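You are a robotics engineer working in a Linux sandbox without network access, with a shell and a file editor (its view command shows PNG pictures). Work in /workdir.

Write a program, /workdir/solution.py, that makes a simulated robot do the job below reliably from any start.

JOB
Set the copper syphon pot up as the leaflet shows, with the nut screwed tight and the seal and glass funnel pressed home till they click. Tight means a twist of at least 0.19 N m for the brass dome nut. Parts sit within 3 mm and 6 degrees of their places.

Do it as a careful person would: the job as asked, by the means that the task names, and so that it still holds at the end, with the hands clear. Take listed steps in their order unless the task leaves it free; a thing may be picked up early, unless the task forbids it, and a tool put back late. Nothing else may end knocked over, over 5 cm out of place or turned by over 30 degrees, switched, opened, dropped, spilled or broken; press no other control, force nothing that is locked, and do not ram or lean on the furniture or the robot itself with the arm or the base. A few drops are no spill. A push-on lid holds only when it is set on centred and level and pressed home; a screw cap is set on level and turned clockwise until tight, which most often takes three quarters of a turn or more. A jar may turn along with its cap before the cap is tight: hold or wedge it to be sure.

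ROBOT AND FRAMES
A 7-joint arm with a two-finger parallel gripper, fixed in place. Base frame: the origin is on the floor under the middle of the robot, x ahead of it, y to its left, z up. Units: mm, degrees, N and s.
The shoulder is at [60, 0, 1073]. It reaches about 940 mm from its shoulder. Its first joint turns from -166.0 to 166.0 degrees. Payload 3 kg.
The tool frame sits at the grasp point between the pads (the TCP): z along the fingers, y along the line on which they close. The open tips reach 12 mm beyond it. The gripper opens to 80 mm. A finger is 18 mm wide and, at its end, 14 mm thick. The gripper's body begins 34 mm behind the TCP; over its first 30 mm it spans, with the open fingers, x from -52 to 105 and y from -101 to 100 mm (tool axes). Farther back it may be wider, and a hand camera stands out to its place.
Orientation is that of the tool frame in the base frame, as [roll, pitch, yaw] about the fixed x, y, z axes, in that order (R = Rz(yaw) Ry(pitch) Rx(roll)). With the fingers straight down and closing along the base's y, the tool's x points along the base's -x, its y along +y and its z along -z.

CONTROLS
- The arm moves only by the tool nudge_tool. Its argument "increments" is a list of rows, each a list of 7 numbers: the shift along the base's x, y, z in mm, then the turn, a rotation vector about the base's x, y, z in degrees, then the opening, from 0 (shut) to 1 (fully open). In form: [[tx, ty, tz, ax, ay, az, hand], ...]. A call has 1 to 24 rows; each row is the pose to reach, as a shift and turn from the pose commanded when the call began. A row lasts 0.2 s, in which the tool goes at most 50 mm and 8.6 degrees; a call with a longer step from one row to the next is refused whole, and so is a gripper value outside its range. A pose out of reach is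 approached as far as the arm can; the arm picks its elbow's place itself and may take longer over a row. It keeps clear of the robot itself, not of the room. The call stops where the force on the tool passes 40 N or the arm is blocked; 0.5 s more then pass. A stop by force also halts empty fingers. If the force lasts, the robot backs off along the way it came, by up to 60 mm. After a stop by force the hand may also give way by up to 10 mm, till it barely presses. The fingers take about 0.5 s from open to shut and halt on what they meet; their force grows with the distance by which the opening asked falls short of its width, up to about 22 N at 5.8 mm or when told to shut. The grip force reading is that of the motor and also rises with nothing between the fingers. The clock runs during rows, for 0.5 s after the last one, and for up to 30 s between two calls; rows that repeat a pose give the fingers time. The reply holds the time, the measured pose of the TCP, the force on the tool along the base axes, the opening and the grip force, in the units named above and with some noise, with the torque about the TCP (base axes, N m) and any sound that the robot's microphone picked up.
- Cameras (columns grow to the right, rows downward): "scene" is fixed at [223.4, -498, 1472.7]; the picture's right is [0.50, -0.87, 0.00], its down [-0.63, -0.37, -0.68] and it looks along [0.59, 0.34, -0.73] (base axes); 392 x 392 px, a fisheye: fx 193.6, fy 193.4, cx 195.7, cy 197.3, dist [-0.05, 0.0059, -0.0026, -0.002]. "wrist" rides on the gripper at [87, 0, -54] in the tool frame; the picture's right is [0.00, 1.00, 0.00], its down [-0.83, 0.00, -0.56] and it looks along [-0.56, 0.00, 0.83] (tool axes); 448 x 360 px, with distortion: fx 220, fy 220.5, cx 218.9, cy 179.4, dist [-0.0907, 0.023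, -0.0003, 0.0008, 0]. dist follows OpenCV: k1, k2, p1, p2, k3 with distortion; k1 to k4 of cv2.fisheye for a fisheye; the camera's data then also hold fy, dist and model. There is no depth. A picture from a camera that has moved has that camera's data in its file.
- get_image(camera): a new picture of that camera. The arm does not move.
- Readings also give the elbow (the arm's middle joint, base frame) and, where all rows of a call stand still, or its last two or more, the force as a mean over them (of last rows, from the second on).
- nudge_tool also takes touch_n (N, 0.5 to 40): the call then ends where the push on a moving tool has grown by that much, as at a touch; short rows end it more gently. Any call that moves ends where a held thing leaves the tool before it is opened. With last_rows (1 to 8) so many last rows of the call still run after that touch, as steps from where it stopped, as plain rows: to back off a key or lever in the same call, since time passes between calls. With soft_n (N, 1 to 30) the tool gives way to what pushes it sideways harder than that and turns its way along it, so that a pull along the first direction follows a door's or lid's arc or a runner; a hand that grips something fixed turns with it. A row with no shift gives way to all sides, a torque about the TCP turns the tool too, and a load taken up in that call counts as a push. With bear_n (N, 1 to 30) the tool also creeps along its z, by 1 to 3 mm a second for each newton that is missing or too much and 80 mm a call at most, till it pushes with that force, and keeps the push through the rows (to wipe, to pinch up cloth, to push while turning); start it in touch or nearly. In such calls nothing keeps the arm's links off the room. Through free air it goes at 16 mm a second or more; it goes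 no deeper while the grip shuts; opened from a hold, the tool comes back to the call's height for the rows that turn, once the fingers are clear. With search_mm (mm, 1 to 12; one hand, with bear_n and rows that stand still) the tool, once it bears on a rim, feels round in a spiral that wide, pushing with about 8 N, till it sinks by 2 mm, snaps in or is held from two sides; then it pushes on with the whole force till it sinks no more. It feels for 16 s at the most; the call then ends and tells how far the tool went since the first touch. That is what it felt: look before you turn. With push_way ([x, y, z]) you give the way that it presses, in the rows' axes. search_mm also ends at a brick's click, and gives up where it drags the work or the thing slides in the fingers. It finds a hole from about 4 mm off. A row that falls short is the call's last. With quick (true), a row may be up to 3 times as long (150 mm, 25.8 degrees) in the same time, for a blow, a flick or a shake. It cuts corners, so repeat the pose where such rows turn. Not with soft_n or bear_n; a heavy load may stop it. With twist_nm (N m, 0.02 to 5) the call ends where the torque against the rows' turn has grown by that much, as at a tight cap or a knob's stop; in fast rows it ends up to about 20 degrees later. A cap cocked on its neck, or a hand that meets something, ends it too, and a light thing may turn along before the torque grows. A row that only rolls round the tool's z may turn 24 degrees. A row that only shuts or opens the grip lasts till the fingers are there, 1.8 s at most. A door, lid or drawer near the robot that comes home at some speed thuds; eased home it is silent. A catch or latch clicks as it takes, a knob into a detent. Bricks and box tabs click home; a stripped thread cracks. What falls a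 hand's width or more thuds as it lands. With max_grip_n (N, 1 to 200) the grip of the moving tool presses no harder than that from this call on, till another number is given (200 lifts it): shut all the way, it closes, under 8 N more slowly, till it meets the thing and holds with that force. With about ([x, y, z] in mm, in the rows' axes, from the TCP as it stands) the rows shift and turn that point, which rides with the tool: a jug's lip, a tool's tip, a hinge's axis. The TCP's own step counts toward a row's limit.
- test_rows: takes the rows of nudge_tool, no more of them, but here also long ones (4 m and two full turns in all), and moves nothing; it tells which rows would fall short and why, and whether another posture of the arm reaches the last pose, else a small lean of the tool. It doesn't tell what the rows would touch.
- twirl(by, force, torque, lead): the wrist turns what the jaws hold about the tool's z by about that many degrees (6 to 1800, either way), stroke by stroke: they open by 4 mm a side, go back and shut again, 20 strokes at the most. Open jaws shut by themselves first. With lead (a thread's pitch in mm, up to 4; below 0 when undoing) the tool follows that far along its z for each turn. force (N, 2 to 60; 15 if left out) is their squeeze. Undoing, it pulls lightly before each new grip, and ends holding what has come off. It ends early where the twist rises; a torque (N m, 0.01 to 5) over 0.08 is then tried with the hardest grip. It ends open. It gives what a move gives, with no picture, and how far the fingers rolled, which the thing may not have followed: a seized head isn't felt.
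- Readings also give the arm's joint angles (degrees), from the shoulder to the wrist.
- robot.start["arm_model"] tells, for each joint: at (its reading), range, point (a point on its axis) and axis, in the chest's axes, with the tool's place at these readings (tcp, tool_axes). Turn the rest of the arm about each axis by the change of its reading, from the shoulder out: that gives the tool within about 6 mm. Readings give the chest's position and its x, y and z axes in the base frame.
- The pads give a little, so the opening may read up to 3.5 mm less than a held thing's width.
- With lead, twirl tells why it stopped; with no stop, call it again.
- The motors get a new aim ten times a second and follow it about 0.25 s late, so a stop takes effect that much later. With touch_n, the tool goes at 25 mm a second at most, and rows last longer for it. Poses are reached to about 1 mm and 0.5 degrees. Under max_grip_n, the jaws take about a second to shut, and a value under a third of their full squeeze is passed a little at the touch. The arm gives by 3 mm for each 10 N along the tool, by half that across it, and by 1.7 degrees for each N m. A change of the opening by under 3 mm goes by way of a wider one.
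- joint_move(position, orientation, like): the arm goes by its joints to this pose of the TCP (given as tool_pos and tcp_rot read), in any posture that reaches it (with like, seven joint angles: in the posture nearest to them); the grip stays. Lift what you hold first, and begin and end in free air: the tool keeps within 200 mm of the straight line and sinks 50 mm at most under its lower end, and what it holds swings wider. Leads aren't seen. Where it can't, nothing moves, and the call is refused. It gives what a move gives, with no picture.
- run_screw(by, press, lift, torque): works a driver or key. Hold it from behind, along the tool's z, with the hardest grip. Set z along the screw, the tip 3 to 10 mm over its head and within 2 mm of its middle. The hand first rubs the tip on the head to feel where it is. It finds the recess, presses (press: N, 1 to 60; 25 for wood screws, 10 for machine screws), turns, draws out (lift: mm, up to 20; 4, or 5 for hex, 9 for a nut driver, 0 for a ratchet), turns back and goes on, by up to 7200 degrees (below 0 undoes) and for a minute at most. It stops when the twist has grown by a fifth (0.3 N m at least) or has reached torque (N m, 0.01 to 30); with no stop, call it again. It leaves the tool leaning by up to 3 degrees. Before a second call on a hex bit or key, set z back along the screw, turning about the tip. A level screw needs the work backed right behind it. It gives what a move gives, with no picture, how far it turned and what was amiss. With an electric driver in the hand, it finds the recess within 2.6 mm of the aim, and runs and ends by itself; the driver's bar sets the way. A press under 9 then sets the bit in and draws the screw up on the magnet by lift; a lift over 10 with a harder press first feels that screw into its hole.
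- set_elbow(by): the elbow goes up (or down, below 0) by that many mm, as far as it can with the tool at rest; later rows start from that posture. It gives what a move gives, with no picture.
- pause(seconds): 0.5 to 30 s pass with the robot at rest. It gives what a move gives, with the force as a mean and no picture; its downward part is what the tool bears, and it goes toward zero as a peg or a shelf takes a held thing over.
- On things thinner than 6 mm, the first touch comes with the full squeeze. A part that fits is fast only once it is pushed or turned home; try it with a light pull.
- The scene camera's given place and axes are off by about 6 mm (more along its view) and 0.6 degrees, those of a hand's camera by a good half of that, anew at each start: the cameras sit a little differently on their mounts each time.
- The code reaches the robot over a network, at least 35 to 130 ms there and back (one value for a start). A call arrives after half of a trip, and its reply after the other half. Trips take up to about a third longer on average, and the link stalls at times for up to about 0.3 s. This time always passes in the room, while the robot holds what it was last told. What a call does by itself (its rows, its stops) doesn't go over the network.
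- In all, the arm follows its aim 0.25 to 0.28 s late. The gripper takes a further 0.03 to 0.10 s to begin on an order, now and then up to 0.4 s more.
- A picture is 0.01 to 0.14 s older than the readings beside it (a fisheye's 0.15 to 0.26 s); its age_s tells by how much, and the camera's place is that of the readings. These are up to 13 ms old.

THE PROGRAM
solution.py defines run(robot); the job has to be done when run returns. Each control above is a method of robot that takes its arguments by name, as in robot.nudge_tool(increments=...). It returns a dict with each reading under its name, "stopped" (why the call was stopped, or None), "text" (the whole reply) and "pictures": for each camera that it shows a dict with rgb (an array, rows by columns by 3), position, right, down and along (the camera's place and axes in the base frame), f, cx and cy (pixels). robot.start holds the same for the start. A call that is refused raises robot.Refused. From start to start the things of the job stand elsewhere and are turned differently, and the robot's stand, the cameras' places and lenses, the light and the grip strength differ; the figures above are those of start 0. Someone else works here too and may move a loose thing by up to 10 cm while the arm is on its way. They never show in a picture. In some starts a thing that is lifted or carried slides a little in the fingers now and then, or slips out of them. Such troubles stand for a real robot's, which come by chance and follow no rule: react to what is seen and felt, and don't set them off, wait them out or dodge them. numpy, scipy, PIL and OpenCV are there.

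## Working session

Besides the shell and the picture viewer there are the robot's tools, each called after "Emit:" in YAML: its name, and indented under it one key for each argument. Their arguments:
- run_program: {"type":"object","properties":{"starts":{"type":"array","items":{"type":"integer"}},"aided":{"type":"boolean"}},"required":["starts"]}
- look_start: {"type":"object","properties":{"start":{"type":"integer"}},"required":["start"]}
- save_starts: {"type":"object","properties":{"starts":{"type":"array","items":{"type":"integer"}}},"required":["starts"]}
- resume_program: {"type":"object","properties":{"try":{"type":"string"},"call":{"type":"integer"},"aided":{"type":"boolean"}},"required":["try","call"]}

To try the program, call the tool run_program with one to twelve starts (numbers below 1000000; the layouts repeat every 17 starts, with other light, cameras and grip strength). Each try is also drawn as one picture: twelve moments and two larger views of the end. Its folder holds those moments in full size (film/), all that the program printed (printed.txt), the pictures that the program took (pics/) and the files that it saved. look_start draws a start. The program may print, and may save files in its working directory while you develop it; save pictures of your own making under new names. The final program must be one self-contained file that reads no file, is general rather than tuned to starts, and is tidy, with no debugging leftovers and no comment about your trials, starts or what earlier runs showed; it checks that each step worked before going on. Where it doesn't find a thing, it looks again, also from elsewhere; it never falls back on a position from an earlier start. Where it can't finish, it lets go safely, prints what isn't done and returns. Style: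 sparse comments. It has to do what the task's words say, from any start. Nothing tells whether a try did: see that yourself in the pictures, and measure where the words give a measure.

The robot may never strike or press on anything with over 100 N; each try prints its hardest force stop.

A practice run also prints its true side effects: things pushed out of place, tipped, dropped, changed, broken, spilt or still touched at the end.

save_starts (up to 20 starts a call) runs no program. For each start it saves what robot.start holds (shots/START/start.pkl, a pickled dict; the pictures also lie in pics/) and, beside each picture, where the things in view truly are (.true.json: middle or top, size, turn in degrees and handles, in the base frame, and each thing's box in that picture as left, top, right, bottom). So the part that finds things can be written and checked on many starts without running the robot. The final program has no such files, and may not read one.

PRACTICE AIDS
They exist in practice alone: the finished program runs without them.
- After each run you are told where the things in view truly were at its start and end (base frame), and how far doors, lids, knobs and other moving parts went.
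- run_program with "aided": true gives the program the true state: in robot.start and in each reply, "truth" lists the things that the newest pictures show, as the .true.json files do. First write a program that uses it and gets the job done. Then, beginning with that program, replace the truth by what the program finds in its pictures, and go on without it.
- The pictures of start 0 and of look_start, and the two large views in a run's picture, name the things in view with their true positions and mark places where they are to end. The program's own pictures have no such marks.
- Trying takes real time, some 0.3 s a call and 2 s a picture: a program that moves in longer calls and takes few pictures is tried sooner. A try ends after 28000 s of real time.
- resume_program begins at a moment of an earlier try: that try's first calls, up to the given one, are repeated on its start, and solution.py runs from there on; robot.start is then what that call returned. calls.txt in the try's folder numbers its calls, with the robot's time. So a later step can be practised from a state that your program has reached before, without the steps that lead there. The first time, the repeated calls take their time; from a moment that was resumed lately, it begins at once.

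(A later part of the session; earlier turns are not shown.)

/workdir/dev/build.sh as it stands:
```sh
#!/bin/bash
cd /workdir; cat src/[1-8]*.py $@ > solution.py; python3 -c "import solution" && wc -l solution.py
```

Emit:
run_program:
  starts: [1032,1017,1029,1030,1031,1036,1037]
  aided: true

```text
start 1032: the program ran to its end; ended at 1457 s after 663 calls; force stops 0; side effects: none; picture: runs/055_start1032/film.png
truly, at the start (base frame, mm): copper spirit burner middle [637.0, 379.0, 769.0], turned -44.0 degrees; white wick holder middle [392.0, 687.0, 775.0], turned -40.0 degrees; steel snuffer middle [398.0, 413.0, 761.0], turned -39.0 degrees; steel windscreen middle [698.0, 267.0, 777.0], turned -71.0 degrees; copper fork arm middle [314.0, 582.0, 754.0], turned -46.0 degrees; collared glass globe middle [463.0, 656.0, 818.0], turned -40.0 degrees; white cloth filter middle [337.0, 742.0, 803.0], turned -40.0 degrees; copper syphon lid middle [753.0, 370.0, 764.0], turned -41.0 degrees; round handled stirrer middle [459.0, 723.0, 823.0], turned -40.0 degrees; brass dome nut middle [429.0, 464.0, 761.0], turned -64.0 degrees; red rubber seal middle [526.0, 324.0, 760.0], turned -68.0 degrees; small glass funnel middle [407.0, 745.0, 877.0], turned -40.0 degrees
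truly, at the end (base frame, mm): copper spirit burner middle [548.0, 481.0, 782.0], turned 31.0 degrees; steel snuffer middle [547.0, 481.0, 822.0], turned 21.0 degrees; steel windscreen middle [549.0, 481.0, 814.0], turned -9.0 degrees; copper fork arm middle [524.0, 504.0, 944.0], turned -47.0 degrees; collared glass globe middle [547.0, 480.0, 905.0], turned -71.0 degrees; white cloth filter middle [548.0, 480.0, 1025.0], turned 57.0 degrees; copper syphon lid middle [547.0, 480.0, 1089.0], turned -7.0 degrees; round handled stirrer middle [543.0, 649.0, 772.0], turned -97.0 degrees; brass dome nut middle [494.0, 536.0, 960.0], turned -80.0 degrees; red rubber seal middle [547.0, 480.0, 960.0], turned -57.0 degrees; small glass funnel middle [547.0, 480.0, 977.0], turned -60.0 degrees; walnut syphon stand middle [535.0, 494.0, 854.0], turned -46.0 degrees; beech drying board middle [425.0, 704.0, 810.0], turned -40.0 degrees; leaflet middle [877.0, 496.0, 883.0], turned -49.0 degrees
## burner ok [548.0, 480.0, 782.0] tilt 0 yaw 31.0
## wick holder ok [549.0, 480.0, 806.0] tilt 0 yaw -33.0
## snuffer ok [548.0, 480.0, 822.0] tilt 0 yaw 21.0
## windscreen ok [549.0, 480.0, 814.0] tilt 0 yaw -8.0
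## fork arm ok [524.0, 504.0, 936.0] tilt 16 yaw -45.0
## nut ok [494.0, 536.0, 960.0] tilt 0 yaw -81.0
## globe ok [546.0, 481.0, 905.0] tilt 0 yaw -71.0
## seal ok [547.0, 480.0, 960.0] tilt 0 yaw -57.0
## funnel ok [547.0, 480.0, 977.0] tilt 0 yaw -60.0
filter: dropped
## filter ok [548.0, 480.0, 1025.0] tilt 0 yaw 57.0
lid: it slipped out of the fingers
## lid ok [547.0, 480.0, 1089.0] tilt 0 yaw -7.0
stirrer: it slipped out of the fingers
stirrer: there is no room to take hold
stirrer: there is no room to take hold
stirrer: there is no room to take hold
stirrer: the fingers did not close on it
stirrer: there is no room to take hold
## stirrer FAILED [543.0, 649.0, 772.0] tilt 106 yaw -97.0

start 1017: the program ran to its end; ended at 1773 s after 661 calls; force stops 0; side effects: vac filter on the floor; picture: runs/055_start1017/film.png
truly, at the start (base frame, mm): copper spirit burner middle [648.0, 410.0, 769.0], turned -43.0 degrees; white wick holder middle [364.0, 660.0, 775.0], turned -46.0 degrees; steel snuffer middle [475.0, 426.0, 761.0], turned -60.0 degrees; steel windscreen middle [642.0, 259.0, 777.0], turned -67.0 degrees; copper fork arm middle [332.0, 534.0, 754.0], turned -57.0 degrees; collared glass globe middle [431.0, 623.0, 818.0], turned -46.0 degrees; white cloth filter middle [314.0, 720.0, 803.0], turned -46.0 degrees; copper syphon lid middle [768.0, 354.0, 764.0], turned -27.0 degrees; round handled stirrer middle [434.0, 689.0, 823.0], turned -46.0 degrees; brass dome nut middle [430.0, 390.0, 761.0], turned -80.0 degrees; red rubber seal middle [494.0, 349.0, 760.0], turned -47.0 degrees; small glass funnel middle [385.0, 717.0, 877.0], turned -46.0 degrees; beech drying board middle [398.0, 674.0, 810.0], turned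 -46.0 degrees
truly, at the end (base frame, mm): copper spirit burner middle [547.0, 481.0, 782.0], turned 131.0 degrees; steel snuffer middle [546.0, 482.0, 822.0], turned -9.0 degrees; steel windscreen middle [547.0, 481.0, 814.0], turned -3.0 degrees; copper fork arm middle [523.0, 504.0, 944.0], turned -47.0 degrees; collared glass globe middle [546.0, 481.0, 905.0], turned -95.0 degrees; round handled stirrer middle [434.0, 689.0, 823.0], turned -46.0 degrees; brass dome nut middle [493.0, 535.0, 960.0], turned -97.0 degrees; red rubber seal middle [546.0, 481.0, 960.0], turned -34.0 degrees; small glass funnel middle [546.0, 481.0, 977.0], turned -59.0 degrees; walnut syphon stand middle [534.0, 494.0, 854.0], turned -45.0 degrees; beech drying board middle [398.0, 674.0, 810.0], turned -46.0 degrees; flask cup middle [678.0, 835.0, 982.0], turned -45.0 degrees; vacuum flask middle [678.0, 835.0, 876.0], turned -45.0 degrees; leaflet middle [857.0, 520.0, 883.0], turned -45.0 degrees
## burner ok [549.0, 480.0, 782.0] tilt 0 yaw 131.0
## wick holder ok [548.0, 481.0, 806.0] tilt 0 yaw -17.0
## snuffer ok [547.0, 481.0, 822.0] tilt 0 yaw -9.0
## windscreen ok [548.0, 480.0, 814.0] tilt 0 yaw -3.0
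## fork arm ok [524.0, 504.0, 936.0] tilt 16 yaw -45.0
## nut ok [493.0, 535.0, 960.0] tilt 0 yaw -97.0
## globe ok [546.0, 480.0, 905.0] tilt 0 yaw -95.0
## seal ok [546.0, 480.0, 960.0] tilt 0 yaw -34.0
## funnel ok [546.0, 481.0, 977.0] tilt 0 yaw -59.0
filter: dropped
filter: the filter is not found
filter: the filter is not found
## filter FAILED [239.0, 809.0, 14.0] tilt 99 yaw 141.0

start 1029: the program ran to its end; ended at 1231 s after 600 calls; force stops 0; side effects: none; picture: runs/055_start1029/film.png
truly, at the start (base frame, mm): copper spirit burner middle [637.0, 380.0, 769.0], turned -49.0 degrees; white wick holder middle [407.0, 717.0, 775.0], turned -21.0 degrees; steel snuffer middle [484.0, 326.0, 761.0], turned -65.0 degrees; steel windscreen middle [697.0, 260.0, 777.0], turned -61.0 degrees; copper fork arm middle [339.0, 606.0, 754.0], turned -58.0 degrees; collared glass globe middle [484.0, 711.0, 818.0], turned -21.0 degrees; white cloth filter middle [336.0, 751.0, 803.0], turned -21.0 degrees; copper syphon lid middle [753.0, 369.0, 764.0], turned -43.0 degrees; round handled stirrer middle [458.0, 772.0, 823.0], turned -21.0 degrees; brass dome nut middle [473.0, 423.0, 761.0], turned -62.0 degrees; red rubber seal middle [583.0, 295.0, 760.0], turned -42.0 degrees; small glass funnel middle [402.0, 777.0, 877.0], turned -21.0 degrees
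truly, at the end (base frame, mm): copper spirit burner middle [548.0, 481.0, 782.0], turned 37.0 degrees; steel snuffer middle [548.0, 482.0, 822.0], turned -1.0 degrees; steel windscreen middle [548.0, 482.0, 814.0], turned 2.0 degrees; copper fork arm middle [524.0, 504.0, 944.0], turned -47.0 degrees; collared glass globe middle [547.0, 479.0, 905.0], turned -71.0 degrees; white cloth filter middle [546.0, 478.0, 1025.0], turned 71.0 degrees; copper syphon lid middle [547.0, 479.0, 1089.0], turned -19.0 degrees; round handled stirrer middle [608.0, 470.0, 838.0], turned -46.0 degrees; brass dome nut middle [494.0, 535.0, 960.0], turned -70.0 degrees; red rubber seal middle [547.0, 479.0, 960.0], turned -29.0 degrees; small glass funnel middle [547.0, 479.0, 977.0], turned -35.0 degrees; walnut syphon stand middle [535.0, 494.0, 854.0], turned -46.0 degrees; leaflet middle [889.0, 482.0, 883.0], turned -42.0 degrees; flask cup middle [678.0, 835.0, 982.0], turned -45.0 degrees; vacuum flask middle [678.0, 835.0, 876.0], turned -45.0 degrees; beech drying board middle [432.0, 743.0, 810.0], turned -21.0 degrees
## burner ok [549.0, 480.0, 782.0] tilt 0 yaw 38.0
## wick holder ok [549.0, 481.0, 806.0] tilt 0 yaw -33.0
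## snuffer ok [548.0, 481.0, 822.0] tilt 0 yaw -1.0
## windscreen ok [548.0, 481.0, 814.0] tilt 0 yaw 2.0
## fork arm ok [524.0, 504.0, 936.0] tilt 16 yaw -45.0
## nut ok [494.0, 535.0, 960.0] tilt 0 yaw -70.0
## globe ok [546.0, 480.0, 905.0] tilt 0 yaw -72.0
## seal ok [546.0, 480.0, 960.0] tilt 0 yaw -30.0
## funnel ok [547.0, 479.0, 977.0] tilt 0 yaw -35.0
filter: dropped
## filter ok [546.0, 478.0, 1025.0] tilt 0 yaw 71.0
## lid ok [547.0, 479.0, 1089.0] tilt 0 yaw -19.0
stirrer: dropped
## stirrer ok [608.0, 470.0, 838.0] tilt 0 yaw -46.0

start 1030: the program ran to its end; ended at 1176 s after 581 calls; force stops 0; side effects: none; picture: runs/055_start1030/film.png
truly, at the start (base frame, mm): copper spirit burner middle [644.0, 379.0, 769.0], turned -46.0 degrees; white wick holder middle [370.0, 691.0, 775.0], turned -64.0 degrees; steel snuffer middle [497.0, 349.0, 761.0], turned -12.0 degrees; steel windscreen middle [696.0, 248.0, 777.0], turned -19.0 degrees; copper fork arm middle [304.0, 547.0, 754.0], turned -64.0 degrees; collared glass globe middle [422.0, 634.0, 818.0], turned -64.0 degrees; white cloth filter middle [340.0, 763.0, 803.0], turned -64.0 degrees; copper syphon lid middle [778.0, 340.0, 764.0], turned -41.0 degrees; round handled stirrer middle [445.0, 697.0, 823.0], turned -64.0 degrees; brass dome nut middle [434.0, 415.0, 761.0], turned -39.0 degrees; red rubber seal middle [547.0, 300.0, 760.0], turned -13.0 degrees; small glass funnel middle [406.0, 738.0, 877.0], turned -64.0 degrees
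truly, at the end (base frame, mm): copper spirit burner middle [548.0, 479.0, 782.0], turned 40.0 degrees; steel snuffer middle [548.0, 479.0, 822.0], turned 39.0 degrees; steel windscreen middle [549.0, 479.0, 814.0], turned 44.0 degrees; copper fork arm middle [524.0, 503.0, 944.0], turned -47.0 degrees; collared glass globe middle [547.0, 479.0, 905.0], turned -107.0 degrees; white cloth filter middle [547.0, 478.0, 1025.0], turned 80.0 degrees; copper syphon lid middle [547.0, 479.0, 1089.0], turned -29.0 degrees; round handled stirrer middle [609.0, 470.0, 838.0], turned -47.0 degrees; brass dome nut middle [495.0, 534.0, 960.0], turned -48.0 degrees; red rubber seal middle [547.0, 479.0, 960.0], turned 1.0 degrees; small glass funnel middle [547.0, 479.0, 977.0], turned -84.0 degrees; walnut syphon stand middle [535.0, 493.0, 854.0], turned -46.0 degrees; leaflet middle [850.0, 517.0, 883.0], turned -48.0 degrees; beech drying board middle [407.0, 694.0, 810.0], turned -64.0 degrees; flask cup middle [679.0, 834.0, 982.0], turned -45.0 degrees; vacuum flask middle [679.0, 834.0, 876.0], turned -45.0 degrees
## burner ok [548.0, 479.0, 782.0] tilt 0 yaw 40.0
## wick holder ok [548.0, 479.0, 806.0] tilt 0 yaw -21.0
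## snuffer ok [548.0, 479.0, 822.0] tilt 0 yaw 40.0
## windscreen ok [549.0, 479.0, 814.0] tilt 0 yaw 45.0
fork arm: the fingers did not close on it
## fork arm ok [524.0, 504.0, 936.0] tilt 16 yaw -45.0
## nut ok [495.0, 534.0, 960.0] tilt 0 yaw -48.0
## globe ok [547.0, 479.0, 905.0] tilt 0 yaw -107.0
## seal ok [547.0, 479.0, 960.0] tilt 0 yaw 0.0
## funnel ok [546.0, 479.0, 977.0] tilt 0 yaw -84.0
filter: dropped
## filter ok [547.0, 478.0, 1025.0] tilt 0 yaw 80.0
## lid ok [547.0, 479.0, 1089.0] tilt 0 yaw -29.0
stirrer: dropped
## stirrer ok [609.0, 470.0, 838.0] tilt 0 yaw -47.0

start 1031: the program ran to its end; ended at 1348 s after 663 calls; force stops 0; side effects: none; picture: runs/055_start1031/film.png
truly, at the start (base frame, mm): copper spirit burner middle [622.0, 384.0, 769.0], turned -39.0 degrees; white wick holder middle [364.0, 687.0, 775.0], turned -26.0 degrees; steel snuffer middle [499.0, 362.0, 761.0], turned -68.0 degrees; steel windscreen middle [677.0, 272.0, 777.0], turned -12.0 degrees; copper fork arm middle [343.0, 530.0, 754.0], turned -43.0 degrees; collared glass globe middle [440.0, 674.0, 818.0], turned -26.0 degrees; white cloth filter middle [297.0, 726.0, 803.0], turned -26.0 degrees; copper syphon lid middle [742.0, 389.0, 764.0], turned -52.0 degrees; round handled stirrer middle [420.0, 738.0, 823.0], turned -26.0 degrees; brass dome nut middle [444.0, 395.0, 761.0], turned -41.0 degrees; red rubber seal middle [590.0, 307.0, 760.0], turned -30.0 degrees; small glass funnel middle [364.0, 746.0, 877.0], turned -26.0 degrees; walnut syphon stand middle [535.0, 493.0, 854.0], turned -45.0 degrees
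truly, at the end (base frame, mm): copper spirit burner middle [549.0, 480.0, 782.0], turned 143.0 degrees; steel snuffer middle [549.0, 481.0, 822.0], turned -18.0 degrees; steel windscreen middle [549.0, 480.0, 814.0], turned 52.0 degrees; copper fork arm middle [524.0, 503.0, 944.0], turned -47.0 degrees; collared glass globe middle [547.0, 480.0, 905.0], turned -71.0 degrees; white cloth filter middle [547.0, 480.0, 1025.0], turned -132.0 degrees; copper syphon lid middle [546.0, 479.0, 1089.0], turned -40.0 degrees; round handled stirrer middle [608.0, 470.0, 838.0], turned -46.0 degrees; brass dome nut middle [495.0, 534.0, 960.0], turned -59.0 degrees; small glass funnel middle [547.0, 480.0, 977.0], turned -48.0 degrees; walnut syphon stand middle [535.0, 493.0, 854.0], turned -46.0 degrees; leaflet middle [867.0, 489.0, 883.0], turned -44.0 degrees; flask cup middle [679.0, 834.0, 982.0], turned -45.0 degrees; vacuum flask middle [679.0, 834.0, 876.0], turned -45.0 degrees; beech drying board middle [391.0, 712.0, 810.0], turned -26.0 degrees; sponge middle [933.0, 693.0, 766.0]
## burner ok [549.0, 480.0, 782.0] tilt 0 yaw 144.0
## wick holder ok [550.0, 480.0, 806.0] tilt 0 yaw -20.0
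## snuffer ok [549.0, 481.0, 822.0] tilt 0 yaw -17.0
## windscreen ok [549.0, 480.0, 814.0] tilt 0 yaw 52.0
## fork arm ok [524.0, 504.0, 936.0] tilt 16 yaw -45.0
## nut ok [495.0, 534.0, 960.0] tilt 0 yaw -59.0
## globe ok [546.0, 479.0, 905.0] tilt 0 yaw -71.0
## seal ok [547.0, 479.0, 960.0] tilt 0 yaw -18.0
## funnel ok [547.0, 480.0, 977.0] tilt 0 yaw -48.0
filter: dropped
## filter ok [547.0, 480.0, 1025.0] tilt 0 yaw -132.0
## lid ok [546.0, 479.0, 1089.0] tilt 0 yaw -40.0
stirrer: dropped
stirrer: the open hand met something
stirrer: the open hand met something
stirrer: there is no room to take hold
## stirrer ok [608.0, 470.0, 838.0] tilt 0 yaw -46.0

start 1036: the program ran to its end; ended at 1171 s after 600 calls; force stops 0; side effects: none; picture: runs/055_start1036/film.png
truly, at the start (base frame, mm): copper spirit burner middle [630.0, 381.0, 769.0], turned -46.0 degrees; white wick holder middle [320.0, 704.0, 775.0], turned -51.0 degrees; steel snuffer middle [441.0, 414.0, 761.0], turned -56.0 degrees; steel windscreen middle [687.0, 279.0, 777.0], turned -26.0 degrees; copper fork arm middle [314.0, 561.0, 754.0], turned -61.0 degrees; collared glass globe middle [384.0, 660.0, 818.0], turned -51.0 degrees; white cloth filter middle [276.0, 769.0, 803.0], turned -51.0 degrees; copper syphon lid middle [762.0, 377.0, 764.0], turned -39.0 degrees; round handled stirrer middle [393.0, 726.0, 823.0], turned -51.0 degrees; brass dome nut middle [394.0, 465.0, 761.0], turned -73.0 degrees; red rubber seal middle [533.0, 304.0, 760.0], turned -59.0 degrees; small glass funnel middle [346.0, 758.0, 877.0], turned -51.0 degrees; beech drying board middle [356.0, 714.0, 810.0], turned -51.0 degrees
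truly, at the end (base frame, mm): copper spirit burner middle [544.0, 479.0, 782.0], turned 27.0 degrees; steel snuffer middle [545.0, 478.0, 822.0], turned -8.0 degrees; steel windscreen middle [545.0, 479.0, 814.0], turned 35.0 degrees; copper fork arm middle [521.0, 503.0, 944.0], turned -49.0 degrees; collared glass globe middle [542.0, 479.0, 905.0], turned -73.0 degrees; white cloth filter middle [542.0, 480.0, 1025.0], turned -78.0 degrees; copper syphon lid middle [542.0, 478.0, 1089.0], turned -16.0 degrees; round handled stirrer middle [604.0, 466.0, 838.0], turned -48.0 degrees; brass dome nut middle [493.0, 536.0, 960.0], turned -101.0 degrees; red rubber seal middle [542.0, 479.0, 960.0], turned -48.0 degrees; small glass funnel middle [542.0, 479.0, 977.0], turned -74.0 degrees; walnut syphon stand middle [531.0, 493.0, 854.0], turned -48.0 degrees; leaflet middle [870.0, 491.0, 883.0], turned -46.0 degrees; flask cup middle [678.0, 835.0, 982.0], turned -45.0 degrees; vacuum flask middle [678.0, 835.0, 876.0], turned -45.0 degrees; sponge middle [933.0, 693.0, 766.0]
## burner ok [548.0, 479.0, 782.0] tilt 0 yaw 30.0
## wick holder ok [549.0, 479.0, 806.0] tilt 0 yaw -33.0
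## snuffer ok [550.0, 479.0, 822.0] tilt 0 yaw -6.0
## windscreen ok [549.0, 479.0, 814.0] tilt 0 yaw 37.0
## fork arm ok [521.0, 504.0, 936.0] tilt 16 yaw -47.0
## nut ok [492.0, 536.0, 960.0] tilt 0 yaw -101.0
## globe ok [542.0, 479.0, 905.0] tilt 0 yaw -73.0
## seal ok [542.0, 479.0, 960.0] tilt 0 yaw -48.0
## funnel ok [542.0, 479.0, 977.0] tilt 0 yaw -74.0
filter: dropped
## filter ok [542.0, 480.0, 1025.0] tilt 0 yaw -78.0
## lid ok [542.0, 478.0, 1089.0] tilt 0 yaw -16.0
stirrer: dropped
## stirrer ok [604.0, 466.0, 838.0] tilt 0 yaw -48.0

start 1037: the program ran to its end; ended at 1023 s after 528 calls; force stops 0; side effects: none; picture: runs/055_start1037/film.png
truly, at the start (base frame, mm): copper spirit burner middle [637.0, 396.0, 769.0], turned -35.0 degrees; white wick holder middle [415.0, 712.0, 775.0], turned -25.0 degrees; steel snuffer middle [492.0, 338.0, 761.0], turned -68.0 degrees; steel windscreen middle [672.0, 263.0, 777.0], turned -36.0 degrees; copper fork arm middle [318.0, 610.0, 754.0], turned -32.0 degrees; collared glass globe middle [491.0, 700.0, 818.0], turned -25.0 degrees; white cloth filter middle [347.0, 750.0, 803.0], turned -25.0 degrees; copper syphon lid middle [757.0, 378.0, 764.0], turned -56.0 degrees; round handled stirrer middle [470.0, 763.0, 823.0], turned -25.0 degrees; brass dome nut middle [420.0, 578.0, 761.0], turned -54.0 degrees; red rubber seal middle [451.0, 400.0, 760.0], turned -37.0 degrees; small glass funnel middle [415.0, 771.0, 877.0], turned -25.0 degrees; walnut syphon stand middle [535.0, 493.0, 854.0], turned -45.0 degrees
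truly, at the end (base frame, mm): copper spirit burner middle [548.0, 480.0, 782.0], turned 148.0 degrees; steel snuffer middle [548.0, 480.0, 822.0], turned -2.0 degrees; steel windscreen middle [549.0, 480.0, 814.0], turned 27.0 degrees; copper fork arm middle [524.0, 503.0, 944.0], turned -46.0 degrees; collared glass globe middle [546.0, 480.0, 905.0], turned -94.0 degrees; white cloth filter middle [546.0, 480.0, 1025.0], turned 74.0 degrees; copper syphon lid middle [546.0, 480.0, 1089.0], turned -43.0 degrees; round handled stirrer middle [609.0, 470.0, 838.0], turned 135.0 degrees; red rubber seal middle [546.0, 480.0, 960.0], turned -35.0 degrees; small glass funnel middle [546.0, 480.0, 977.0], turned -46.0 degrees; walnut syphon stand middle [535.0, 493.0, 854.0], turned -45.0 degrees; leaflet middle [855.0, 519.0, 883.0], turned -47.0 degrees; beech drying board middle [442.0, 737.0, 810.0], turned -25.0 degrees; flask cup middle [679.0, 834.0, 982.0], turned -45.0 degrees; vacuum flask middle [679.0, 834.0, 876.0], turned -45.0 degrees
truly, parts that move: dial turns from 0 (shut) to 355 (open) degrees: 0 at the start, 0 to 0 on the way, 0 at the end
## burner ok [549.0, 480.0, 782.0] tilt 0 yaw 148.0
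## wick holder ok [549.0, 480.0, 806.0] tilt 0 yaw -20.0
## snuffer ok [548.0, 480.0, 822.0] tilt 0 yaw -2.0
## windscreen ok [549.0, 479.0, 814.0] tilt 0 yaw 27.0
## fork arm ok [524.0, 504.0, 936.0] tilt 16 yaw -45.0
## nut ok [494.0, 534.0, 960.0] tilt 0 yaw -44.0
## globe ok [547.0, 479.0, 905.0] tilt 0 yaw -94.0
## seal ok [546.0, 480.0, 960.0] tilt 0 yaw -35.0
## funnel ok [546.0, 479.0, 977.0] tilt 0 yaw -46.0
filter: dropped
## filter ok [546.0, 480.0, 1025.0] tilt 0 yaw 74.0
## lid ok [546.0, 480.0, 1089.0] tilt 0 yaw -43.0
stirrer: dropped
## stirrer ok [609.0, 470.0, 838.0] tilt 0 yaw 135.0
```

```bash
cd /workdir && dev/build.sh; for s in 1032 1017 1029 1030 1031 1036 1037; do echo -n "$s: "; grep -c "twist_nm" runs/055_start$s/log.txt | tr '\n' ' '; grep "clasp\|nutyaw" runs/055_start$s/log.txt | sed 's/.*nutyaw//' | tr '\n' ';'; echo; done; awk '/== stirrer pick/{f=1} f' runs/055_start1032/log.txt | grep -v "joint_move" | cut -c1-210 | head -80
```

```text
1831 solution.py
1032: 1  -77.00 -45.00; -77.00 -45.00; -79.00 -45.00; -80.00 -45.00; -81.00;
1017: 1  -92.00 -45.00; -93.00 -45.00; -94.00 -45.00; -96.00 -45.00; -97.00;
1029: 1  -62.00 -45.00; -64.00 -45.00; -68.00 -45.00; -69.00 -45.00; -70.00;
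1030: 1  -39.00 -45.00; -40.00 -45.00; -47.00 -45.00; -47.00 -46.00; -48.00;
1031: 1  -54.00 -45.00; -54.00 -45.00; -57.00 -45.00; -58.00 -45.00; -59.00;
1036: 1  -88.00 -47.00; -84.00 -47.00; -100.00 -47.00; -101.00 -48.00; -101.00;
1037: 1  -30.00 -45.00; -29.00 -45.00; -43.00 -45.00; -43.00 -45.00; -44.00;
[474] == stirrer pick  t 935.40
[476]   shot 81
[477] see stirrer err [-0.3, 0.5, 0.0] tilt 0.0/0 yaw -39.8/-40.0 q 0.62
[485]   shot 82
[488] picked 4.20 lean 46 back 8 at 120.00 yaws (0, 180) yaw -4.83 q 0.66
[488] == stirrer place  t 957.10
[489]    nudge_tool {} [419.9, 661.5, 1124.1] F [0.3, -0.9, -0.2] w 0.20 stopped in row 11: the held thing left the tool; the commanded pose is thud 
[489] == stirrer REGROUP stirrer: it slipped out of the fingers t 961.70
[490] SEEK stand
[492]   shot 83
[495]   shot 84
[496] see board err [-0.3, -0.2, -0.0] tilt 0.0/0 yaw -40.3/-40.0 q 0.79
[496] see stand err [-0.3, -0.4, 2.6] tilt 0.0/0 yaw -45.5/-46.0 q 0.58
[496] ## found stand err [-0.3, -0.4, 2.6] tilt 0.0/0 yaw -45.5/-46.0 [535.0, 494.0, 854.0] tilt 0 yaw -46.0 h 0.00
[496] SEEK stirrer
[498]   shot 85
[501]   shot 86
[502] see board err [0.1, -0.7, -0.0] tilt 0.0/0 yaw -40.2/-40.0 q 0.82
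[502] see stirrer NONE q 0.05 0.04 0.10 0.06 0.05 0.07 0.06 0.05
[502] sight stirrer 106 0.55 t88 h-51 [-64,-165,6]; 0.54 t88 h-51 [-64,-165,8]; 0.46 t88 h-18 [4,7,-15]; 0.45 t88 h-52 [-56,-157,6]; 0.44 t88 h134 [-69,38,5]
[504]   shot 87
[507]   shot 88
[508] judge stirrer 106 0.44 t86 h-49 [-51,-190,-14]; 0.42 t85 h-49 [-51,-189,-14]; 0.39 t87 h-49 [-59,-181,-12]; 0.38 t87 h-49 [-59,-181,-12]; 0.36 t88 h-48 [-62,-186,-12]
[508] ## found stirrer err [-50.5, -189.7, -14.1] tilt 85.6/106 yaw 28.6/-97.0 [543.0, 649.0, 772.0] tilt 106 yaw -97.0 h -48.68
[508] == stirrer pick  t 995.50
[508] == stirrer REGROUP stirrer: there is no room to take hold t 995.50
[508] SEEK stand
[510]   shot 89
[513]   shot 90
[514] see board err [-0.1, -0.5, -0.0] tilt 0.0/0 yaw -40.3/-40.0 q 0.80
[514] see stand err [-0.4, -0.9, 2.6] tilt 0.0/0 yaw -45.8/-46.0 q 0.60
[514] ## found stand err [-0.4, -0.9, 2.6] tilt 0.0/0 yaw -45.8/-46.0 [535.0, 494.0, 854.0] tilt 0 yaw -46.0 h 0.00
[514] SEEK stirrer
[516]   shot 91
[519]   shot 92
[520] see board err [0.2, -0.5, -0.0] tilt 0.0/0 yaw -40.3/-40.0 q 0.81
[520] see stirrer NONE q 0.06 0.05 0.02 0.06 0.06 0.09 0.07 0.04
[520] sight stirrer 106 0.53 t88 h-53 [-37,-182,3]; 0.51 t88 h-53 [-28,-192,3]; 0.49 t88 h-53 [-42,-177,5]; 0.48 t88 h130 [-57,-175,6]; 0.47 t88 h-50 [-56,-176,6]
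[522]   shot 93
[526]   shot 94
[527] judge stirrer 106 0.42 t89 h135 [-49,-183,11]; 0.40 t89 h129 [-47,-178,9]; 0.38 t89 h135 [-44,-188,11]; 0.36 t88 h132 [-51,-173,8]; 0.36 t88 h136 [-60,-187,-12]
[530]   shot 95
[533]   shot 96
[534] judge stirrer 106 0.45 t92 h-44 [-52,-193,-10]; 0.45 t92 h-44 [-52,-193,-10]; 0.34 t88 h-52 [-40,-180,3]; 0.32 t88 h131 [-58,-174,3]; 0.32 t88 h131 [-59,-175,5]
[534] ## found stirrer err [-52.1, -193.5, -9.8] tilt 91.8/106 yaw 51.8/-97.0 [543.0, 649.0, 772.0] tilt 106 yaw -97.0 h -43.52
[534] == stirrer pick  t 1078.00
[534] == stirrer REGROUP stirrer: there is no room to take hold t 1078.00
[534] SEEK stand
[536]   shot 97
[539]   shot 98
[540] see board err [0.1, -0.6, -0.0] tilt 0.0/0 yaw -40.2/-40.0 q 0.79
[540] see stand err [-0.4, -1.0, 2.6] tilt 0.0/0 yaw -45.6/-46.0 q 0.60
[540] ## found stand err [-0.4, -1.0, 2.6] tilt 0.0/0 yaw -45.6/-46.0 [535.0, 494.0, 854.0] tilt 0 yaw -46.0 h 0.00
[540] SEEK stirrer
[542]   shot 99
[545]   shot 100
[546] see board err [-0.1, -0.5, -0.0] tilt 0.0/0 yaw -40.3/-40.0 q 0.80
[546] see stirrer NONE q 0.06 0.05 0.03 0.05 0.06 0.07 0.08 0.05
[546] sight stirrer 106 0.55 t88 h-53 [-38,-181,3]; 0.53 t88 h-53 [-42,-177,5]; 0.51 t88 h-52 [-25,-196,3]; 0.48 t88 h130 [-58,-174,6]; 0.48 t88 h-50 [-61,-170,6]
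[548]   shot 101
[552]   shot 102
[553] judge stirrer 106 0.48 t97 h-43 [-45,-201,-9]; 0.40 t89 h135 [-50,-182,11]; 0.38 t89 h-51 [-51,-174,9]; 0.38 t88 h129 [-48,-178,10]; 0.37 t96 h131 [-51,-194,-11]
[553] ## found stirrer err [-45.0, -200.9, -9.4] tilt 96.9/106 yaw 87.1/-97.0 [543.0, 649.0, 772.0] tilt 106 yaw -97.0 h -42.98
[553] == stirrer pick  t 1138.70
[553] == stirrer REGROUP stirrer: there is no room to take hold t 1138.70
[553] SEEK stand
[556]   shot 103
[559]   shot 104
[560] see board err [-0.1, -0.6, -0.0] tilt 0.0/0 yaw -40.2/-40.0 q 0.78
[560] see stand err [-0.5, -0.9, 2.6] tilt 0.0/0 yaw -45.7/-46.0 q 0.59
[560] ## found stand err [-0.5, -0.9, 2.6] tilt 0.0/0 yaw -45.7/-46.0 [535.0, 494.0, 854.0] tilt 0 yaw -46.0 h 0.00
[560] SEEK stirrer
[562]   shot 105
[565]   shot 106
[566] see board err [-0.3, -0.4, -0.0] tilt 0.0/0 yaw -40.4/-40.0 q 0.78
[566] see stirrer NONE q 0.07 0.05 0.01 0.04 0.05 0.07 0.06 0.03
[566] sight stirrer 106 0.53 t88 h-52 [-36,-183,3]; 0.51 t88 h-52 [-27,-194,3]; 0.50 t88 h136 [-138,-311,-12]; 0.50 t88 h136 [-151,-299,-12]; 0.48 t88 h130 [-57,-176,6]
[568]   shot 107
[572]   shot 108
[573] judge stirrer 106 0.43 t89 h135 [-50,-182,11]; 0.40 t88 h-47 [-44,-204,-12]; 0.40 t94 h-44 [-45,-200,-11]; 0.39 t89 h135 [-42,-190,11]; 0.37 t96 h-43 [-43,-201,-12]
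```

```bash
cd /workdir && cat dev/strip.py; ls runs/055_start1032/pics | grep wrist.png | tail -50 | tr '\n' ' '; cat dev/t_chain.py | head -60; cat dev/load.py | head -40
```

```text
import sys,glob,json,cv2,numpy as np
run,a,b=sys.argv[1],int(sys.argv[2]),int(sys.argv[3]); cols=int(sys.argv[4]) if len(sys.argv)>4 else 6
calls=[l.split() for l in open(f'/workdir/runs/{run}/calls.txt') if 'get_image' in l]
F=sorted(glob.glob(f'/workdir/runs/{run}/pics/*wrist.png'))[1:]; ims=[]
for k in range(a,min(b,len(F))):
    im=cv2.imread(F[k])[::-1,::-1]; w=1560//cols; im=cv2.resize(im,(w,w*360//448),interpolation=cv2.INTER_AREA)
    t=f'{k} c{calls[k][0]} {float(calls[k][1]):.0f}s'; cv2.putText(im,t,(3,14),0,.5,(0,0,0),3); cv2.putText(im,t,(3,14),0,.5,(0,255,255),1); ims.append(im)
while len(ims)%cols: ims.append(0*ims[0])
cv2.imwrite('/workdir/tmp/s.png',np.vstack([np.hstack(ims[i:i+cols]) for i in range(0,len(ims),cols)]))
545_wrist.png 548_wrist.png 551_wrist.png 554_wrist.png 558_wrist.png 561_wrist.png 564_wrist.png 567_wrist.png 570_wrist.png 573_wrist.png 578_wrist.png 582_wrist.png 585_wrist.png 589_wrist.png 592_wrist.png 595_wrist.png 598_wrist.png 601_wrist.png 605_wrist.png 610_wrist.png 613_wrist.png 616_wrist.png 619_wrist.png 622_wrist.png 626_wrist.png 629_wrist.png 632_wrist.png 636_wrist.png 639_wrist.png 648_wrist.png 651_wrist.png 654_wrist.png 657_wrist.png 660_wrist.png 663_wrist.png 668_wrist.png 672_wrist.png 675_wrist.png 679_wrist.png 682_wrist.png 685_wrist.png 690_wrist.png 694_wrist.png 697_wrist.png 701_wrist.png 705_wrist.png 708_wrist.png 712_wrist.png 717_wrist.png 720_wrist.png exec(open('/workdir/dev/t_cover.py').read().split("if __name__")[0])
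def go(a,*stops,**k):
    q=B[0].trace([a.tool,*stops],a.joints)[1]
    if q is None: raise Trouble('joints')
    a.tool,a.joints=stops[-1],q
def swing(a,q): a.joints,a.tool=q,ch.forward(q)[0]
Arm.go,Arm.swing,Arm.look=go,swing,lambda a:type('V',(),dict(tool=a.tool)); B=[0]
def pick(j,st):
    _,j.grip,stops=j.plan(st)
    if stops is None: raise Trouble('no grip')
    j.arm.opening=j.arm.width=j.grip.wide; j.travel(*stops); j.arm.go(*stops[1:]); j.arm.opening=j.arm.width=j.grip.width
    j.origin=j.as_gripped(st,j.grip,stops[1]); j.hold=inv(stops[1])@j.origin; j.held=st.name; del j.places[st.name]
n=sys.argv[1]; rng=np.random.default_rng(int(sys.argv[3]))
for k in range(int(sys.argv[2])):
    j,st=world(k%17,n); B[0]=j.bench; sh=SHAPES[n]; a=j.places[n][:3,3]; b=j.seat(st)[:3,3]
    while True:
        c=a+(b-a)*rng.uniform(0,.6)+rng.normal(0,45,3); c[2]=750+20*(abs(apply(inv(j.places['board']),c)[:2])<(115,56)).all()
        T=shifted(sh.lying({'filter':99,'stirrer':90,'wick holder':72,'globe':100}[n],int(rng.integers(360))),c)
        if j.bench.gap(apply(raised(T,1),sh.skin),[n])>0.3: break
    if len(sys.argv)>4 and str(k) not in sys.argv[4:]: continue
    j.places[n]=T; log=[]; t=time.time(); j.arm.go(raised(j.arm.tool,150))
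    try:
        log.append('peer'); v=[j.peer(n,c,[])]; j.peer(n,c,v)
        for _ in range(4):
            log.append('pick'); pick(j,st)
            if j.grip in st.grips: log.append('place'); j.travel(*j.plan_place(st,j.grip,j.hold)[1]); log.append('OK'); break
            rack=j.can_rack(n,j.grip,j.hold); log.append('rack' if rack else 'move')
            stops=(j.plan_place(RACKS[n],j.grip,j.hold) if rack else j.plan_set_down(st,j.grip,j.origin,j.hold))[1]
            j.travel(*stops); j.arm.go(*stops[1:]); P=stops[1]@j.hold
            if rack and n in RACKED: P[2,3]=750+RACKED[n][2]
            j.set_free(P)
    except Trouble as e: log.append('!! '+str(e))
    print(k,n,apply(inv(j.places['board']),c).round(),*log,f'{time.time()-t:.0f}s',flush=True)
import glob, pickle, sys, time
for _f in sorted(glob.glob('/workdir/src/[1-8]*.py')): exec(compile(open(_f).read(),_f,'exec'))
MOUNT = pose((86.8, 0, -54.1), np.array([[0, 1, 0], [-0.82681, 0, -0.56248], [-0.56248, 0, 0.82681]]).T)
def given(p): return pose(p['position'],Rotation.from_matrix(np.array([p['right'],p['down'],p['along']]).T).as_matrix())
def views_of(S,mount=MOUNT):
    """old shots (no pause): tool from the camera's place, with the constant bias taken out"""
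    G=[given(x['pic'])@inv(MOUNT) for x in S]; d=np.median([x['p']-g[:3,3] for x,g in zip(S,G)],0); w=np.median([rotvec(x['R']@g[:3,:3].T) for x,g in zip(S,G)],0)
    V=[View(x['pic'],pose(g[:3,3]+d,turn(*w)@g[:3,:3]),x.get('width') or 80,mount) for x,g in zip(S,G)]
    for v,x in zip(V,S): v.name,v.truth,v.fresh=x.get('name'),x.get('truth'),x.get('fresh')
    return V
def run_views(run,mount=MOUNT): return views_of(pickle.load(open(glob.glob(f'/workdir/runs/{run}*/shots.pkl')[0],'rb')),mount)
def overlay(view,shape,T,others=(),size=420,label=''):
    P,n=view.outline(shape,T,others); k=view.sees(P); uv=view.project(P)
    if k.sum()<3: k[:]=True
    if len(uv)==0: uv=view.project(apply(T,shape.skin)); k=np.ones(len(uv),bool)
    lo,hi=uv[k].min(0),uv[k].max(0); c=(lo+hi)/2; h=max((hi-lo).max()/2+8,20); sc=size/(2*h)
    M=np.array([[-sc,0,size/2+sc*c[0]],[0,-sc,size/2+sc*c[1]]])
    im=cv2.warpAffine(view.rgb,M,(size,size),flags=cv2.INTER_CUBIC)
    for p,ok in zip(uv@M[:,:2].T+M[:,2],k): cv2.circle(im,tuple((np.clip(p,-999,9999)*16).round().astype(int).tolist()),16,(0,255,255) if ok else (255,0,255),-1,cv2.LINE_AA,4)
    cv2.putText(im,label,(3,14),0,.45,(0,0,0),3);cv2.putText(im,label,(3,14),0,.45,(255,255,0),1)
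    return im
def sheet(ims,cols=4,f='/workdir/tmp/s.png'):
    ims=list(ims)
    while len(ims)%cols: ims.append(np.zeros_like(ims[0]))
    cv2.imwrite(f,np.vstack([np.hstack(ims[i:i+cols]) for i in range(0,len(ims),cols)])[...,::-1])
KEY={'holder':'wick holder','arm':'fork arm'}
def true_pose(t):
    n=t['name'].split()[-1]; n=KEY.get(n,n)
    if n not in SHAPES: return n,None
    R=turn(z=t['yaw']); return n,pose(np.array(t['centre'])-R@SHAPES[n].middle,R)
def true_poses(ts):
    d={n:T for n,T in map(true_pose,ts) if T is not None}
    for t in ts:
        n,T=true_pose(t)
        if T is not None and t['tilt']<1: d[n][2,3]=t['foot_top_z'][0]
    return d
def survey(s, mount=None):
    f=sorted(glob.glob(f'/workdir/runs/02[01]_start{s}/shots.pkl'))[0]; S=pickle.load(open(f,'rb'))
    if mount is None: mount=pickle.load(open('/workdir/tmp/cal.pkl','rb'))[s]
    return views_of(S,mount),S[-1]['truth']
```

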